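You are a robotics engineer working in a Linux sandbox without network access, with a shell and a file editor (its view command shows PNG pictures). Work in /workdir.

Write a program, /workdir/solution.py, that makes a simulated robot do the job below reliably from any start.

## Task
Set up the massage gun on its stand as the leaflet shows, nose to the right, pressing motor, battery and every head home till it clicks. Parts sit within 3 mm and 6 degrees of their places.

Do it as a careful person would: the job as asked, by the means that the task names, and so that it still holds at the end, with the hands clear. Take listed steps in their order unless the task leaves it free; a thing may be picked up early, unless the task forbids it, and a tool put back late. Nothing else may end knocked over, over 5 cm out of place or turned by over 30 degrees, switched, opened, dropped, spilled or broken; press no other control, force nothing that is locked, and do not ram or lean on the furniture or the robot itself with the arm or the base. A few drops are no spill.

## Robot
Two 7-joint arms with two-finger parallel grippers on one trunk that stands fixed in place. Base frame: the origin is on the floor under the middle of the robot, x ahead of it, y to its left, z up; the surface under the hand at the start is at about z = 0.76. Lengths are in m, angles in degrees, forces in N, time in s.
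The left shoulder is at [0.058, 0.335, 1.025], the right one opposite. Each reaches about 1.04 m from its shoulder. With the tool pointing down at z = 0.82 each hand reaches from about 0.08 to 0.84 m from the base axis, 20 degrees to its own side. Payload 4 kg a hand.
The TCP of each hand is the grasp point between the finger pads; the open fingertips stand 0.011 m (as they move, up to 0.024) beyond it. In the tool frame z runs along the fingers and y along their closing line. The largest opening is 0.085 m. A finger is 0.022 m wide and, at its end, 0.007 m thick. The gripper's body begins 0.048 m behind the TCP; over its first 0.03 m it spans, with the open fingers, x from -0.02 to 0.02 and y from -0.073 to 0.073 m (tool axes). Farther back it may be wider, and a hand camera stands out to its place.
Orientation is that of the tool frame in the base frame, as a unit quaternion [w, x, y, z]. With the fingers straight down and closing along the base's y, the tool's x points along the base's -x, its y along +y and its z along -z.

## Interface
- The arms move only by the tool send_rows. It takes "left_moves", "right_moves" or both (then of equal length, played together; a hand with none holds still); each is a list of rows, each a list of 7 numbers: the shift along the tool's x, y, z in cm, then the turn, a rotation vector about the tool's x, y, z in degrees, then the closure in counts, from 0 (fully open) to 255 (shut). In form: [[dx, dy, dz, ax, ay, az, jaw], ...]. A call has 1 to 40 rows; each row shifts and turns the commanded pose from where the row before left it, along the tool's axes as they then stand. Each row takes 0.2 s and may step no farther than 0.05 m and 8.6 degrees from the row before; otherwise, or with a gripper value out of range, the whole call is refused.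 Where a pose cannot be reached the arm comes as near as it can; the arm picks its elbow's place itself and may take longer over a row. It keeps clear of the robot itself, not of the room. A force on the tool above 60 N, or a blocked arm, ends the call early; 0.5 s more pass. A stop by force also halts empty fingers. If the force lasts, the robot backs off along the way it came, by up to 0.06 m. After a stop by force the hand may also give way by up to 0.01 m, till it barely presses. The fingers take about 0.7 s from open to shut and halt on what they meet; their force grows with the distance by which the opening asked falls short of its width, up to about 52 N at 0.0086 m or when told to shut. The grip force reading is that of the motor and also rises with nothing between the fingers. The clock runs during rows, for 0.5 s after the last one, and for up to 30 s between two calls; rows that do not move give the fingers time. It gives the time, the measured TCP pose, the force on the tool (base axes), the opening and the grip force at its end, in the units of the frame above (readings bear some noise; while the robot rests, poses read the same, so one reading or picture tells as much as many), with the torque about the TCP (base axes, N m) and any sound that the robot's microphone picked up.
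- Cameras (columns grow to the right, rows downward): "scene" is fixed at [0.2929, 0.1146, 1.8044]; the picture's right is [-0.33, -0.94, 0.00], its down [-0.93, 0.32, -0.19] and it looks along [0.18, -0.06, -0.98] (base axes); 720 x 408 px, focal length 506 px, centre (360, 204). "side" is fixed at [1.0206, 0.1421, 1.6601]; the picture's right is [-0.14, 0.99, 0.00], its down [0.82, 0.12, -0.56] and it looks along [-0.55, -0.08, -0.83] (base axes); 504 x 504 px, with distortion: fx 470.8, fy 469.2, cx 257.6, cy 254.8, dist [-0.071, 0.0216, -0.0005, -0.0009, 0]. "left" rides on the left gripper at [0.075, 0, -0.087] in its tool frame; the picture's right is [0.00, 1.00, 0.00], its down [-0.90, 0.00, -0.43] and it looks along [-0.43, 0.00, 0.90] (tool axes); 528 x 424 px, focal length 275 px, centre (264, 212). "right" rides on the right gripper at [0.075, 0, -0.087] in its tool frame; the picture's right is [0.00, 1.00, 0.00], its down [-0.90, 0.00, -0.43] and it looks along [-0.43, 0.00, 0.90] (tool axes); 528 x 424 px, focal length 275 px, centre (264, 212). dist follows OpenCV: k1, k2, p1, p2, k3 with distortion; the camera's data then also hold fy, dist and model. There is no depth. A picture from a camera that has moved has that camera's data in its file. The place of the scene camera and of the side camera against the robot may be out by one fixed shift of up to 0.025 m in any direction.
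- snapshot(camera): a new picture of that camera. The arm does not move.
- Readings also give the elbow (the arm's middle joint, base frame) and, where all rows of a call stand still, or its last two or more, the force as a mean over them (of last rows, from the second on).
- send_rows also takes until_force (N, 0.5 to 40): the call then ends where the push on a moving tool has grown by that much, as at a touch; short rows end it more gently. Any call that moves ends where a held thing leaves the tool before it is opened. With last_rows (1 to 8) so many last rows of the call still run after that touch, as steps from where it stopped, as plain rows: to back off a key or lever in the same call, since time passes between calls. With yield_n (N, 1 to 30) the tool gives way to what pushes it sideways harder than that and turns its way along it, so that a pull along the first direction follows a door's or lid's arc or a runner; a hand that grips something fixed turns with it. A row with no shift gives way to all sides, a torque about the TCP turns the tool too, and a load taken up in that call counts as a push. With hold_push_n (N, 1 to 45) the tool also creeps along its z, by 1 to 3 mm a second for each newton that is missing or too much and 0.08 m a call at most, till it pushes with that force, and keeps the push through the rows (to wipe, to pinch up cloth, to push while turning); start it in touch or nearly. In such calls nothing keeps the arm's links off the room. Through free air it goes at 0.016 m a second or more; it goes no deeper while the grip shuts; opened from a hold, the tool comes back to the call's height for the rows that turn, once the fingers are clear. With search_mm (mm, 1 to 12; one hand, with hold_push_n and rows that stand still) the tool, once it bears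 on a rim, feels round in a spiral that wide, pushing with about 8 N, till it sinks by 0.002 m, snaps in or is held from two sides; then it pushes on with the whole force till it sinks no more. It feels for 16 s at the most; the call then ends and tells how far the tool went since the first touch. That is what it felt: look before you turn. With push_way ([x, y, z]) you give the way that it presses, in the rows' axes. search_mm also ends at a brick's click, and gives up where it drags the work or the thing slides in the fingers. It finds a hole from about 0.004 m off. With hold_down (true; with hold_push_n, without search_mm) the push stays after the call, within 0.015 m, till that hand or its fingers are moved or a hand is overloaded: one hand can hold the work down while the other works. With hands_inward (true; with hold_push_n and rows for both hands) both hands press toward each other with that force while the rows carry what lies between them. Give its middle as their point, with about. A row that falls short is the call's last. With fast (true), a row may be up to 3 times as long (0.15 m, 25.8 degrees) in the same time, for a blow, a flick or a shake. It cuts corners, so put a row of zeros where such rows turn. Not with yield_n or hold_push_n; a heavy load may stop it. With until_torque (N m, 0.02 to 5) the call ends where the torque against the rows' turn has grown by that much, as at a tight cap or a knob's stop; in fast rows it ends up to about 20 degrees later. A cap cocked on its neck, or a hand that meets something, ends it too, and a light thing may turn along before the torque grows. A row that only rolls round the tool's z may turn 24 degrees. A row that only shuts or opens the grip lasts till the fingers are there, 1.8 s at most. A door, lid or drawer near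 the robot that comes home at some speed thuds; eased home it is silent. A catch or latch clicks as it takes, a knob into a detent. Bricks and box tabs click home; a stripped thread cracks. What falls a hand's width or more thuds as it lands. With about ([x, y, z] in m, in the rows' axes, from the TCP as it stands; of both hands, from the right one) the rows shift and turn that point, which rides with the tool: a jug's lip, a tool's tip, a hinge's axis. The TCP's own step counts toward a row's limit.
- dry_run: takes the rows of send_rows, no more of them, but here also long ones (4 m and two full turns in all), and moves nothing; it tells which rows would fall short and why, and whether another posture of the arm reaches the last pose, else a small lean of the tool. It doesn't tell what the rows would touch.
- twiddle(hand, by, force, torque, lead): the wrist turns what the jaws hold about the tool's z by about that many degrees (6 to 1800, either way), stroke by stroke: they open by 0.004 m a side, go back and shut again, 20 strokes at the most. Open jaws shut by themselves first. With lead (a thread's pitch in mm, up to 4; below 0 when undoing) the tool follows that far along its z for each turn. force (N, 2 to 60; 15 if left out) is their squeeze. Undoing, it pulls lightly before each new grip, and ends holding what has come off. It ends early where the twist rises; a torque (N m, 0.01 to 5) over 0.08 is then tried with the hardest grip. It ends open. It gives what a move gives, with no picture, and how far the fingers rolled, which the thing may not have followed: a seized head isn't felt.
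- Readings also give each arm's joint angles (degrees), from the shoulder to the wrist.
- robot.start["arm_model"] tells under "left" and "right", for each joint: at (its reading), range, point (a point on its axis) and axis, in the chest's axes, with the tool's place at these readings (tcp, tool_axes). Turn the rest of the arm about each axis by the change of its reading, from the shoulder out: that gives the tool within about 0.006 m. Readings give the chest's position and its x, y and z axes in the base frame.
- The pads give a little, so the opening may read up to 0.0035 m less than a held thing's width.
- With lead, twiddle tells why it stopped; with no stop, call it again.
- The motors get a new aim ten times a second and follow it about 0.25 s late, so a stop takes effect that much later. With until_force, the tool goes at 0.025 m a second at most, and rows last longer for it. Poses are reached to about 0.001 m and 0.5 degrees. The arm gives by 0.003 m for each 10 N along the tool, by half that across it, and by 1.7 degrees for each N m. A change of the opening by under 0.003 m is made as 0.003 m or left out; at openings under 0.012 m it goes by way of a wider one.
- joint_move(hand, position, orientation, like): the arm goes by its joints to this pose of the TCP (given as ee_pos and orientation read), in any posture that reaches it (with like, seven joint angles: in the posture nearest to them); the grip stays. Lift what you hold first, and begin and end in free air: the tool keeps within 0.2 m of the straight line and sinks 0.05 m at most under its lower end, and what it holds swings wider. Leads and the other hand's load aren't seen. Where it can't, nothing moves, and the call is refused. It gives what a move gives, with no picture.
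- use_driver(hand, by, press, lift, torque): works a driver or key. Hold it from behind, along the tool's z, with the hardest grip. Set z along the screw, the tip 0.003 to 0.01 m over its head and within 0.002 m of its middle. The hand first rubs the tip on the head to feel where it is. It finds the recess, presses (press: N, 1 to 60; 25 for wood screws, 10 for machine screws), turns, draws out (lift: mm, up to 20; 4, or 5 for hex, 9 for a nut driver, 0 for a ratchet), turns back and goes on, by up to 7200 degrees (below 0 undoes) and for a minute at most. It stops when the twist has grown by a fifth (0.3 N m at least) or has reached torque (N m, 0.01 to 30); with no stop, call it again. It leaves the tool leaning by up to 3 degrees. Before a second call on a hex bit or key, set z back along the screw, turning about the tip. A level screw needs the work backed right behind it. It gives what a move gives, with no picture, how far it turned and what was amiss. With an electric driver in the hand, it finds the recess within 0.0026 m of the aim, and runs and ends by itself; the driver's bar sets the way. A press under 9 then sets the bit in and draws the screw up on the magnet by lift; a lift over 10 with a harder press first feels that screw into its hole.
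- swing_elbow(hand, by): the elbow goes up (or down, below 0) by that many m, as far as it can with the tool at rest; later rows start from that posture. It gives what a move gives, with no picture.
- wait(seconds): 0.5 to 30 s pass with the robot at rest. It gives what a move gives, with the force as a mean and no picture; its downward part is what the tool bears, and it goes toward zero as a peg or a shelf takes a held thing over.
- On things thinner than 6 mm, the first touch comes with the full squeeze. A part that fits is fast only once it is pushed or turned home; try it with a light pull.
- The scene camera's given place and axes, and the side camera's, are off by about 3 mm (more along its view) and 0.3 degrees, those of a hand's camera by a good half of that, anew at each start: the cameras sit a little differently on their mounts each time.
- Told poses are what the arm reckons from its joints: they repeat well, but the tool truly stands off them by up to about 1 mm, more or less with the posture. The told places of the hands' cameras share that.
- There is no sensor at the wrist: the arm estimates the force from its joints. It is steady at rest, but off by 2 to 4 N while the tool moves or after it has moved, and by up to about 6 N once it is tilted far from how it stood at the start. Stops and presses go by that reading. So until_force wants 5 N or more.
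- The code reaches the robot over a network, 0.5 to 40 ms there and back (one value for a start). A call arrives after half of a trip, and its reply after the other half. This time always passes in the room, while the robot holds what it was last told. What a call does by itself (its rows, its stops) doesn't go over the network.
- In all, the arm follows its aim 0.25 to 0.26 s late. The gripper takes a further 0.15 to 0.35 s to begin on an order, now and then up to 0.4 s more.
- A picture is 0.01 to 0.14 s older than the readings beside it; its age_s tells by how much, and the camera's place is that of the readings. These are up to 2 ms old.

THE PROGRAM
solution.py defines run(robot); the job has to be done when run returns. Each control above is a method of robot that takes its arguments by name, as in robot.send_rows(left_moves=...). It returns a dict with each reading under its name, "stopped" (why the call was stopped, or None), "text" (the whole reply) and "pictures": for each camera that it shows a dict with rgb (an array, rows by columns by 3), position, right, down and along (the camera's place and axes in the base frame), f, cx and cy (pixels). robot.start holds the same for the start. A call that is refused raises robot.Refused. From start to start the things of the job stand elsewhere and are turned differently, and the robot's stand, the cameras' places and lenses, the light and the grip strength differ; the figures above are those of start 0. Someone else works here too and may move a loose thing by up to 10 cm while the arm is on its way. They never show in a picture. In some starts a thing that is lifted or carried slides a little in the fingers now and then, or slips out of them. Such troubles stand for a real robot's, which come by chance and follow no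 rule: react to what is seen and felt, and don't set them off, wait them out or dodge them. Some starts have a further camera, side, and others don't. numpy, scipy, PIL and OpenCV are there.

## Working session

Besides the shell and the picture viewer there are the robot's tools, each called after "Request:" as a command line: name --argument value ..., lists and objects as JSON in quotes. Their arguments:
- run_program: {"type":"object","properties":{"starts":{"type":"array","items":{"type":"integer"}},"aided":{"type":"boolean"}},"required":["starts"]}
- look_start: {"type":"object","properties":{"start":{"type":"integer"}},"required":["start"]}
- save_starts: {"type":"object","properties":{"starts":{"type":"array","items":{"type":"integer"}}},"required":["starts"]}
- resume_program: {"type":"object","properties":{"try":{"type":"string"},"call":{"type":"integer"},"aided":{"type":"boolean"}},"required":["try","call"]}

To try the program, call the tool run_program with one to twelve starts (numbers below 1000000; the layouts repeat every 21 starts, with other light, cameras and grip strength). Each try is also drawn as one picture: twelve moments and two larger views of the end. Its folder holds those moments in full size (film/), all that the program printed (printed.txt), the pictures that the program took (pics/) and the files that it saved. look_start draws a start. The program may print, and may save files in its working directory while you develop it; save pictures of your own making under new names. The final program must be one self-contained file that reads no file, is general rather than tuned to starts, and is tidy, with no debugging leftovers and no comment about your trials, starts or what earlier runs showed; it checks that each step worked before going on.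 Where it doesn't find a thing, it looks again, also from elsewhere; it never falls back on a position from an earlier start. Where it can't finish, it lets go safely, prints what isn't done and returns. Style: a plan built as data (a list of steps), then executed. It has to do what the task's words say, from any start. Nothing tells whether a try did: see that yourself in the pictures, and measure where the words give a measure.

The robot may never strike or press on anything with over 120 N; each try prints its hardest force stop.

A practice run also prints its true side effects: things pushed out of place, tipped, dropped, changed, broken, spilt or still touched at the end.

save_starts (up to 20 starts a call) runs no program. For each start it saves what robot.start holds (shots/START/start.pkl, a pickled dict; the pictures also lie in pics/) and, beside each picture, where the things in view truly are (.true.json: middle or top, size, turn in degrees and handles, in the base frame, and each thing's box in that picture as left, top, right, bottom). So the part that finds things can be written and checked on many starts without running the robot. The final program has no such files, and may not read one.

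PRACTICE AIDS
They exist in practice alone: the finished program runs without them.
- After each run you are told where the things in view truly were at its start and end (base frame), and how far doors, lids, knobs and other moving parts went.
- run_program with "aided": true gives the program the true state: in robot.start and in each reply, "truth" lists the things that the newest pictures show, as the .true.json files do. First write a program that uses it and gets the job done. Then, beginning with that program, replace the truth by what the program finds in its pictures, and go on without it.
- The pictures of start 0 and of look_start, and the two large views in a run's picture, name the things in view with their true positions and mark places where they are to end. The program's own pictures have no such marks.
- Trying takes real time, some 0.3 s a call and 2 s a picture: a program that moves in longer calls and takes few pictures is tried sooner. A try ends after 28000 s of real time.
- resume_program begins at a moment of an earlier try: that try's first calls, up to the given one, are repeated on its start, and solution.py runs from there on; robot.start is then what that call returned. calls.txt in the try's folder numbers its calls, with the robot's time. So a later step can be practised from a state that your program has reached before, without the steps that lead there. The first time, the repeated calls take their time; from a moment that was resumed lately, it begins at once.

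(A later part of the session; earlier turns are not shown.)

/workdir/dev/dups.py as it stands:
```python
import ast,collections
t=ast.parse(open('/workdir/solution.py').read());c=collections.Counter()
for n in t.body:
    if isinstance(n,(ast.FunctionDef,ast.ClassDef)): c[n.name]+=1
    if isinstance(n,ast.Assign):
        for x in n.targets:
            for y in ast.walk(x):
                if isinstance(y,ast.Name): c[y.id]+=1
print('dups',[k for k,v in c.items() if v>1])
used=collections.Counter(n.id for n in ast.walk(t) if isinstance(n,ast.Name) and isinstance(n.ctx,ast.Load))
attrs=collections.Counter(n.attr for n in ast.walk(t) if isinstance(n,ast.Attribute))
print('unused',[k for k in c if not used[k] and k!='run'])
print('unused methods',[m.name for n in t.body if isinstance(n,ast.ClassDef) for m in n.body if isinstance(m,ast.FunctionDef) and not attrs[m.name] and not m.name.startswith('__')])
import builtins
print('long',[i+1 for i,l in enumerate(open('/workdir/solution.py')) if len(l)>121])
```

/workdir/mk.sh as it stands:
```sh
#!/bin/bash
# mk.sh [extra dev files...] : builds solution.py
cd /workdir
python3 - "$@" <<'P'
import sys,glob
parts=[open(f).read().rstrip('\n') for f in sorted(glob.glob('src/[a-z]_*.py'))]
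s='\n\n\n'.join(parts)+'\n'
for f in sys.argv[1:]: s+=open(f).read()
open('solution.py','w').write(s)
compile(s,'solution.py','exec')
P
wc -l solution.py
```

```bash
cd /workdir; cat src/a_geometry.py; sed -n 176,226p src/b_models.py
```

```text
"""Sets up the massage gun and its heads on their stand, as the leaflet shows.

Things are modelled as convex pieces. Their poses are found by fitting the
pieces' outlines to the hand cameras' pictures, and the same pieces serve to
plan grasps and paths that touch nothing. The job itself is the list PLAN.
"""
import contextlib
import functools
import itertools
from collections import namedtuple

import cv2
import numpy as np
from scipy.linalg import block_diag
from scipy.spatial import ConvexHull
from scipy.spatial.transform import Rotation

MM = 0.001
TABLE_Z = 0.76
X, Y, Z = np.eye(3)
SIDES = ("left", "right")


class Trouble(Exception):
    """An attempt failed in a way that a new look and a new attempt may mend."""


# ---------------------------------------------------------------- geometry

def unit(v):
    v = np.asarray(v, float)
    return v / (np.linalg.norm(v, axis=-1, keepdims=True) + 1e-15)


def pose_of(rotation, position):
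    pose = np.eye(4)
    pose[:3, :3], pose[:3, 3] = rotation, position
    return pose


def shift(offset):
    return pose_of(np.eye(3), offset)


def turn(axis, degrees):
    return pose_of(Rotation.from_rotvec(unit(axis) * np.radians(degrees)).as_matrix(), 0)


def frame(z, x_hint, position):
    """The pose whose z axis is given and whose x axis lies nearest to the hint."""
    z = unit(z)
    x = unit(x_hint - z * (z @ x_hint))
    return pose_of(np.column_stack([x, np.cross(z, x), z]), position)


def twist(vector):
    """The pose made of a shift (first three numbers) and a rotation vector."""
    return pose_of(Rotation.from_rotvec(vector[3:]).as_matrix(), vector[:3])


def twist_of(pose):
    return np.r_[pose[:3, 3], Rotation.from_matrix(pose[:3, :3]).as_rotvec()]


def moved(pose, points):
    """Points as seen from outside a pose, or from outside each of a stack of poses."""
    points = np.asarray(points, float)
    if pose.ndim == 2:
        return points @ pose[:3, :3].T + pose[:3, 3]
    return points @ pose[:, :3, :3].transpose(0, 2, 1) + pose[:, None, :3, 3]


def angle_between(a, b):
    return np.degrees(np.arccos(np.clip(np.sum(unit(a) * unit(b), axis=-1), -1, 1)))


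def direction(azimuth, elevation):
    a, e = np.radians(azimuth), np.radians(elevation)
    return np.array([np.cos(a) * np.cos(e), np.sin(a) * np.cos(e), np.sin(e)])


inverse = np.linalg.inv


def within(points, low, high, margin):
    """Which points lie in a box or less than a margin outside it."""
    x, y, z = (np.abs(points[:, i] - (low[i] + high[i]) / 2) < (high[i] - low[i]) / 2 + margin for i in range(3))
    return x & y & z


class Solid:
    """A convex piece of one paint, spanned by points given in mm."""

    def __init__(self, points, paint=None):
        points = np.asarray(points, float) * MM
        hull = ConvexHull(points)
        self.paint = paint
        self.points = points[hull.vertices]
        self.facets = points[hull.simplices]
        planes = np.unique(hull.equations.round(6), axis=0)
        self.normals, self.offsets = planes[:, :3], planes[:, 3]
        self.low, self.high = self.points.min(0), self.points.max(0)
        self.centre = (self.low + self.high) / 2
        self.radius = np.linalg.norm(self.points - self.centre, axis=1).max()

    def skin(self, spacing):
        """Points all over the surface, about `spacing` apart, corners first."""
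        points = [self.points]
        for corners in self.facets:
            n = int(np.linalg.norm(corners - np.roll(corners, 1, 0), axis=1).max() / spacing * 1.5) + 1
            i, j = np.triu_indices(n + 1)
            points.append(np.column_stack([i, j - i, n - j]) / n @ corners)
        points = np.vstack(points)
        cells = np.round((points - self.centre) / spacing).astype(int)
        return points[np.unique(cells, axis=0, return_index=True)[1]]

    def entry(self, eye, rays):
        """How far along each ray from the eye the piece begins (infinite for a miss)."""
        slope = rays @ self.normals.T
        with np.errstate(divide="ignore", invalid="ignore"):
            cut = -(self.normals @ eye + self.offsets) / slope
        enter = np.where(slope < 0, cut, 0).max(1)
        leave = np.where(slope >= 0, cut, np.inf).min(1)
        return np.where(enter < leave, enter, np.inf)


def block(xs, ys, zs, paint=None):
    return Solid(list(itertools.product(xs, ys, zs)), paint)


def lathe(profile, paint=None, pose=np.eye(4), squash=1.0, sides=32):
    """A round piece from (radius, height) pairs; the pose's position is in mm."""
    angles = np.arange(sides) * 2 * np.pi / sides
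    stretch = 1 + (np.pi / sides) ** 2 / 3
    points = [(r * stretch * np.cos(a), r * stretch * squash * np.sin(a), z)
              for r, z in profile for a in angles]
    return Solid(moved(pose, points), paint)


def dome(radius, centre, half_height, start=0, steps=6):
    """The profile of an ellipsoid, from the latitude `start` up to its pole."""
    return [(radius * np.cos(a), centre + half_height * np.sin(a))
            for a in np.radians(np.linspace(start, 90, steps + 1))]


class Body:
    """A rigid thing made of convex pieces."""

    def __init__(self, name, solids, pose=None):
        self.name, self.solids, self.pose = name, solids, pose
        self.low = np.min([s.low for s in solids], axis=0)
        self.high = np.max([s.high for s in solids], axis=0)
        self.middle = (self.low + self.high) / 2
        self.corners = np.vstack([s.points for s in solids])

    def at(self, pose):
        return Body(self.name, self.solids, pose)

    def centre(self):
        return moved(self.pose, self.middle)

    def bounds(self):
        corners = moved(self.pose, list(itertools.product(*zip(self.low, self.high))))
        return corners.min(0), corners.max(0)

    def gaps(self, points, reach):
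        """A lower bound of each point's distance; beyond `reach` it isn't worked out."""
        gaps = np.full(len(points), np.inf)
        near = np.flatnonzero(within(points, *self.bounds, reach))
        local = (points[near] - self.pose[:3, 3]) @ self.pose[:3, :3]
        for solid in self.solids if len(near) else []:
            close = within(local, solid.low, solid.high, reach)
            if close.any():
                gap = (solid.normals @ local[close].T + solid.offsets[:, None]).max(0)
                gaps[near[close]] = np.minimum(gaps[near[close]], gap)
        return gaps

    def entries(self, eye, rays):
        """For each piece, how far along each ray it begins."""
        eye, rays = moved(inverse(self.pose), eye), rays @ self.pose[:3, :3]
        entries = np.full((len(self.solids), len(rays)), np.inf)
        for i, solid in enumerate(self.solids):
            towards = solid.centre - eye
            near = towards @ towards - (rays @ towards) ** 2 < solid.radius ** 2
            if near.any():
                entries[i, near] = solid.entry(eye, rays[near])
        return entries


def clearance(bodies, points, reach=0.02):
    """The least distance, up to `reach`, from each of a stack of point sets to the bodies."""
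    flat = points.reshape(-1, 3)
    gaps = np.full(len(flat), float(reach))
    low, high = np.array([(column.min() - reach, column.max() + reach) for column in flat.T]).T
    for body in bodies:
        if (body.bounds[0] < high).all() and (body.bounds[1] > low).all():
            gaps = np.minimum(gaps, body.gaps(flat, reach))
    return gaps.reshape(points.shape[:-1]).min(-1)


    lathe([(55, -365), (55, -255), (44, -170)], sides=12),
]
HAND_SKIN = np.vstack([solid.skin(spacing * MM) for solid, spacing
                       in zip(HAND_SOLIDS, (14, 20, 12, 14, 16, 36))])


def fingertip(width):
    """How far the fingertips stand beyond the TCP at an opening."""
    return np.sqrt(0.05715 ** 2 - (width / 2 - 0.0055) ** 2) - 0.0329


def finger_solids(width):
    """The pad, the finger and the links behind it, for both sides."""
    half, tip = width / 2 / MM, fingertip(width) / MM
    closure = 1 - width / WIDEST
    outlines = [
        [(7, half, tip), (7, half + 7, tip), (11, half, tip - 4), (11, half + 7, tip - 4),
         (11, half, tip - 38), (11, half + 7, tip - 38)],
        [(8, half + 7, tip - 5), (8, half + 12, tip - 7), (9, half + 14, tip - 14),
         (9, half + 7, tip - 40), (9, half + 15, tip - 40)],
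        [(20, half + 2, tip - 44), (20, half + 13, tip - 39), (14, half + 31, tip - 48),
         (14, 69 - 7 * closure, -87 + 24 * closure), (20, 8, -77), (14, 32, -92)],
    ]
    return [Solid([(sx * x, sy * y, z) for x, y, z in outline for sx in (-1, 1)])
            for outline in outlines for sy in (-1, 1)]


@functools.lru_cache(maxsize=None)
def hand_model(width_mm):
    """A hand's pieces at an opening, points on its fingers, and points all over it."""
    fingers = finger_solids(width_mm * MM)
    tips = np.vstack([solid.skin(5 * MM) for solid in fingers[:4]])
    links = np.vstack([solid.skin(13 * MM) for solid in fingers[4:]])
    return fingers + HAND_SOLIDS, tips, np.vstack([links, HAND_SKIN])


def hand_clearance(bodies, tools, width, reach=0.02):
    """The room around a hand at a stack of poses; all but the fingers count 3 mm thicker."""
    _, tips, rest = hand_model(round(width / MM))
    return np.minimum(clearance(bodies, moved(tools, tips), reach),
                      clearance(bodies, moved(tools, rest), reach + 3 * MM) - 3 * MM)


def spin(axis, angles):
    """Rotation matrices about one axis for an array of angles in radians."""
    cross = np.array([[0, -axis[2], axis[1]], [axis[2], 0, -axis[0]], [-axis[1], axis[0], 0]])
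    angles = np.asarray(angles)[..., None, None]
    return np.eye(3) + np.sin(angles) * cross + (1 - np.cos(angles)) * (cross @ cross)


class Arm:
```

```bash
cd /workdir; sed -n 1,150p src/c_vision.py; echo ......; sed -n 345,442p src/c_vision.py
```

```text
# ---------------------------------------------------------------- seeing

# Each paint's hue and its spread in degrees, then its ranges of saturation and of value.
PAINTS = {
    "blue": (218, 16, 0.37, 2, 0.18, 2), "red": (1, 11, 0.38, 2, 0.18, 2),
    "green": (140, 22, 0.3, 2, 0.13, 2), "yellow": (49, 12, 0.45, 2, 0.25, 2),
    "orange": (23, 9, 0.56, 2, 0.25, 2), "teal": (181, 17, 0.3, 2, 0.13, 2),
    "wood": (36, 18, 0.15, 0.7, 0.16, 2),
    "cream": (0, 200, -1, 0.36, 0.33, 2), "white": (0, 200, -1, 0.17, 0.42, 2),
    "silver": (0, 200, -1, 0.2, 0.24, 2), "grey": (0, 200, -1, 0.2, 0.1, 0.8),
    "steel": (0, 200, -1, 0.27, 0.06, 2), "black": (0, 200, -1, 0.4, -1, 0.37),
}
DULL = ("black", "grey", "silver", "steel")
BRIGHT = ("white", "silver", "steel", "cream")
LOOK_ALIKES = {"white": BRIGHT, "silver": BRIGHT, "cream": BRIGHT + ("grey", "wood")}
STAND_TINT = (0.95, 0.99, 1.06)
SLACK = 0.13
SHADE = 0.005


def likeness(rgb, paint, slack=0.0):
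    """How well, from 0 to 1, colours go with a paint; slack allows for glare and shade."""
    hue, saturation, value = np.moveaxis(cv2.cvtColor(np.ascontiguousarray(rgb), cv2.COLOR_RGB2HSV), -1, 0)
    middle, spread, dullest, fullest, darkest, brightest = PAINTS[paint]
    margins = [(spread - np.abs((hue - middle + 180) % 360 - 180)) / 10,
               (saturation - dullest) / 0.14, (fullest - saturation * np.minimum(1, value / 0.2)) / 0.14,
               (value - darkest * (1 - 2.5 * slack)) / 0.12, (brightest + slack - value) / 0.16]
    if paint == "cream":
        margins.append(((rgb[..., :2].mean(-1) - rgb[..., 2]) / (value + 0.01) + 0.035) / 0.04)
    return np.clip(0.5 + np.min(margins, axis=0), 0, 1)


class Lens:
    """What has been learnt about a hand's camera: how it sits and its colour cast."""

    def __init__(self):
        self.mount = np.eye(4)
        self.gains = np.ones(3, np.float32)


class View:
    """A picture, the pose of its camera and the parts of the robot that may be in it."""

    def __init__(self, picture, lens, robot_parts):
        axes = np.column_stack([picture["right"], picture["down"], picture["along"]])
        self.told = pose_of(Rotation.from_matrix(axes).as_matrix(), picture["position"])
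        self.lens, self.robot_parts = lens, robot_parts
        self.error = np.eye(4)
        self.rgb = np.asarray(picture["rgb"], np.float32) / 255
        self.size = np.array(self.rgb.shape[1::-1])
        self.focal = picture["f"]
        self.middle = np.array([picture["cx"], picture["cy"]]) - 0.5

    @property
    def pose(self):
        return self.told @ self.lens.mount @ self.error

    @property
    def eye(self):
        return self.pose[:3, 3]

    def as_told(self, pose):
        """A pose as the arm that carries this camera reckons it."""
        return self.told @ self.lens.mount @ inverse(self.pose) @ pose

    def project(self, points):
        local = moved(inverse(self.pose), points)
        return local[..., :2] / np.maximum(local[..., 2:], 1e-3) * self.focal + self.middle

    def inside(self, pixels, border=3):
        return ((pixels > border) & (pixels < self.size - 1 - border)).all(-1)

    def rays(self, pixels):
        return unit(np.c_[(pixels - self.middle) / self.focal, np.ones(len(pixels))]) @ self.pose[:3, :3].T

    def plain(self):
        """The picture without small bright spots, such as the table's specks."""
        return cv2.morphologyEx(self.rgb, cv2.MORPH_OPEN, cv2.getStructuringElement(cv2.MORPH_ELLIPSE, (9, 9)))

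    def specks(self):
        """Where there are bright spots on a dark ground; NaN where the robot is in the way."""
        ground = self.plain.max(-1)
        return self.without_robot(((self.rgb - self.plain).min(-1) > 0.07 + 0.15 * ground) & (ground < 0.55))

    def colours(self, pixels, plain=False):
        pixels, image = np.clip(pixels, -9, 9999).astype(np.float32), self.plain if plain else self.rgb
        return cv2.remap(image, pixels, None, cv2.INTER_LINEAR, borderMode=cv2.BORDER_REPLICATE) * self.lens.gains

    def mask(self, solids, pose, grow=0):
        """Where in the picture some pieces lie."""
        mask = np.zeros(self.rgb.shape[:2], np.uint8)
        for solid in solids:
            points = moved(pose, solid.points)
            points = points[(points - self.eye) @ self.pose[:3, 2] > 0.02]
            if len(points) > 2:
                cv2.fillConvexPoly(mask, cv2.convexHull(self.project(points).round().astype(np.int32)), 1)
        return cv2.dilate(mask, np.ones((2 * grow + 1,) * 2, np.uint8)) > 0

    def without_robot(self, image):
        image = image.astype(np.float32)
        for body in self.robot_parts:
            image[self.mask(body.solids, body.pose, 3)] = np.nan
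        return image

    def overhead(self, image, points):
        """An image that goes with the picture, read at a grid of points; NaN where they are unseen."""
        pixels = np.clip(self.project(points), -9, 9999).astype(np.float32)
        return cv2.remap(self.without_robot(image), pixels, None, cv2.INTER_LINEAR, borderValue=(np.nan,) * 3)


def first_hits(bodies, eye, rays):
    """For each ray: how far off the first piece is, and that piece."""
    depths, pieces = [np.full((1, len(rays)), 9.0)], [None]
    for body in bodies:
        towards = body.centre() - eye
        if (towards @ towards - (rays @ towards) ** 2).min() < np.sum((body.high - body.middle) ** 2):
            depths.append(body.entries(eye, rays))
            pieces += body.solids
    depths = np.vstack(depths)
    return depths.min(0), np.array(pieces)[depths.argmin(0)]


def outline(body, view, others):
    """Points on the visible borders of a body's paints: places, normals in the picture, paints within and beyond.

    Borders against the same paint, and those in the deep shade of a finger, are left out.
    """
    points, normals, owners = [], [], []
    for solid in body.solids:
        corners = moved(body.pose, solid.points)
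        if solid.paint is None or ((corners - view.eye) @ view.pose[:3, 2]).min() < 0.01:
            continue
        pixels = view.project(corners)
        ring = cv2.convexHull(pixels.astype(np.float32), returnPoints=False)[:, 0]
        edges = np.roll(pixels[ring], -1, 0) - pixels[ring]
        lengths = np.linalg.norm(edges, axis=1) + 1e-9
        count = int(np.clip(lengths.sum() / 3, 10, 70))
        marks = np.interp((np.arange(count) + 0.5) / count * lengths.sum(),
                          np.r_[0, np.cumsum(lengths)], np.arange(len(ring) + 1))
        edge, share = marks.astype(int), (marks % 1)[:, None]
        points.append(corners[ring[edge]] * (1 - share) + corners[np.roll(ring, -1)[edge]] * share)
        normals.append(edges[edge][:, ::-1] * [1, -1] / lengths[edge, None])
        owners += [solid] * count
    if not owners:
        return np.zeros((0, 3)), np.zeros((0, 2)), np.array([]), np.array([])
    points, normals, owners = np.vstack(points), np.vstack(normals), np.array(owners)
    pixels, count = view.project(points), len(points)
    rays = view.rays(np.vstack([pixels - 0.8 * normals, pixels + 1.5 * normals]))
......
        scores[:, np.linalg.norm(GRID[..., :2] - near[:2], axis=-1) > NEARBY] = 0
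    for body in ignore:
        if body.name in ("box", "leaflet"):
            scores[:, covered(body)] = 0
    count = 3 if paint not in BRIGHT + DULL else 16 if foot else 8
    return [place + heights[i] * Z for i, place in peaks(scores, count, 0.03)]


def heaps(views, board):
    """Large coloured things beside the board, such as cloth, as blocks to keep off."""
    found = []
    for paint in ("red", "blue", "green"):
        patches = (paint_maps(views, paint, [TABLE_Z + 0.03])[0] > 0.55).astype(np.uint8)
        patches[covered(board)] = 0
        count, labels = cv2.connectedComponents(cv2.morphologyEx(patches, cv2.MORPH_OPEN, np.ones((3, 3))))
        for cells in (GRID[labels == label] / MM for label in range(1, count)):
            if len(cells) * CELL ** 2 > 0.006:
                middle = cells.mean(0)
                points = np.vstack([cells, cells + 70 * Z, middle + 0.7 * (cells - middle) + 115 * Z])
                found.append(Body(f"heap {len(found)}", [Solid(points)], shift(TABLE_Z * Z)))
    return found


def balance(views, stand):
    """Sets each camera's colour gains by the grey of the stand."""
    spots = moved(stand.pose, [(x * MM, 0, STAND_HEIGHT * MM) for x in range(-140, 141, 10)])
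    for lens in {view.lens for view in views}:
        lens.gains = np.ones(3, np.float32)
        greys = np.vstack([view.overhead(view.rgb, spots[None])[0] for view in views if view.lens is lens])
        greys = greys[(greys.max(1) < 0.9) & (greys.min(1) > 0.1)]
        if len(greys) > 10:
            lens.gains = np.float32(STAND_TINT / np.median(greys / greys.mean(1, keepdims=True), axis=0))


def ground(point, known):
    """The spot on the table, the board or the stand that lies under a point."""
    floors = [body for body in known if body.name in ("board", "stand")]
    depth = first_hits(floors, point, -Z[None])[0][0]
    return point - min(depth, point[2] - TABLE_Z) * Z


def seats_of(name, known):
    """Where a part may stand: in the board's holders, or in its place but not pressed home."""
    world = {body.name: body for body in known}
    holders = {"motor": [(*PEG, 26)], "battery": [], "handle": []}.get(name, [(x, y, 20) for x, y in HOLDERS])
    seats = [world["board"].pose @ shift(np.array(holder) * MM) for holder in holders]
    if SOCKETS[name][0] in world:
        seats += [place_of(name, world) @ shift(rise * Z) for rise in (0, 0.008)]
    return [seat for seat in seats if seat[2, 2] > 0.97]


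def settled(part):
    """A part and its leeway for a fit; one that stands about upright is taken to stand quite so."""
    if part.pose[2, 2] < 0.98:
        return part, FREE
    return part.at(frame(Z, part.pose[:3, 0], part.centre()) @ shift(-part.middle)), UPRIGHT


def misfit(part, known, seats):
    """By how much a part floats over what is known or sinks into it."""
    if any(np.linalg.norm(part.pose[:3, 3] - seat[:3, 3]) < 0.008 for seat in seats) and part.pose[2, 2] > 0.97:
        return 0.0
    points = moved(part.pose, part.corners)
    return abs(min(clearance(known, points), points[:, 2].min() - TABLE_Z))


def speckled(part, views):
    """The share of a part's black body through which the table's specks seem to show."""
    bulk, *rest = sorted(part.solids, key=lambda solid: -np.ptp(solid.points, axis=0).prod())
    insides = [np.uint8(view.mask([bulk], part.pose) & ~view.mask(rest, part.pose)) for view in views]
    seen = np.concatenate([view.specks[cv2.erode(inside, np.ones((5, 5))) > 0] for view, inside in zip(views, insides)])
    return np.nansum(seen) / max(np.isfinite(seen).sum(), 1)


def locate(part, views, known, near=None):
    """The best fit of a part: tried where it was, in the holders, and wherever its paint shows."""
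    kind = PARTS[part.name]
    patch = np.array(kind.patch) * MM
    seats = seats_of(part.name, known)
    standing = [turn(Z, angle) for angle in range(0, kind.symmetry or 1, 45)]

    def as_before():
        return [] if part.pose is None else [settled(part)]

    def in_holders():
        return [(part.at(seat @ attitude), UPRIGHT) for seat in seats for attitude in standing]

    def standing_free():
        foot = patch[2] - part.solids[0].centre[2] if part.name in WELLS else 0
        points = sightings(views, kind.paint, TABLE_Z + patch[2] + np.arange(0, 0.05, 0.007), known, near, foot)
        feet = [point - patch[2] * Z for point in points] + [ground(point, known) for point in points if foot]
        return [(part.at(shift(point) @ attitude), UPRIGHT if i >= len(points) else FREE)
                for i, point in enumerate(feet) for attitude in standing]

    def fallen_over(attitudes=kind.rests, count=None):
        points = sightings(views, kind.paint, TABLE_Z + np.arange(0.012, 0.085, 0.009), known, near)
        return [(part.at(shift(point) @ turn(Z, heading) @ attitude @ shift(-patch)), FREE)
                for point in points[:count] for heading in range(0, 360, 30) for attitude in attitudes]
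```

```bash
cd /workdir; ./mk.sh; python3 dev/dups.py; cp solution.py keep/clean_029.py; ./mk.sh dev/wrap.py dev/trace.py; python3 -c "
print([21*k+l for k,l in zip((37,112,259,404,777,1301,2222,3050,4100,5555,8000,12345),(1,3,4,7,9,14,15,16,17,18,19,20))])"
```

```text
2342 solution.py
dups []
unused []
unused methods ['face', 'review', 'aim', 'withdraw', 'check']
long []
2473 solution.py
[778, 2355, 5443, 8491, 16326, 27335, 46677, 64066, 86117, 116673, 168019, 259265]
```

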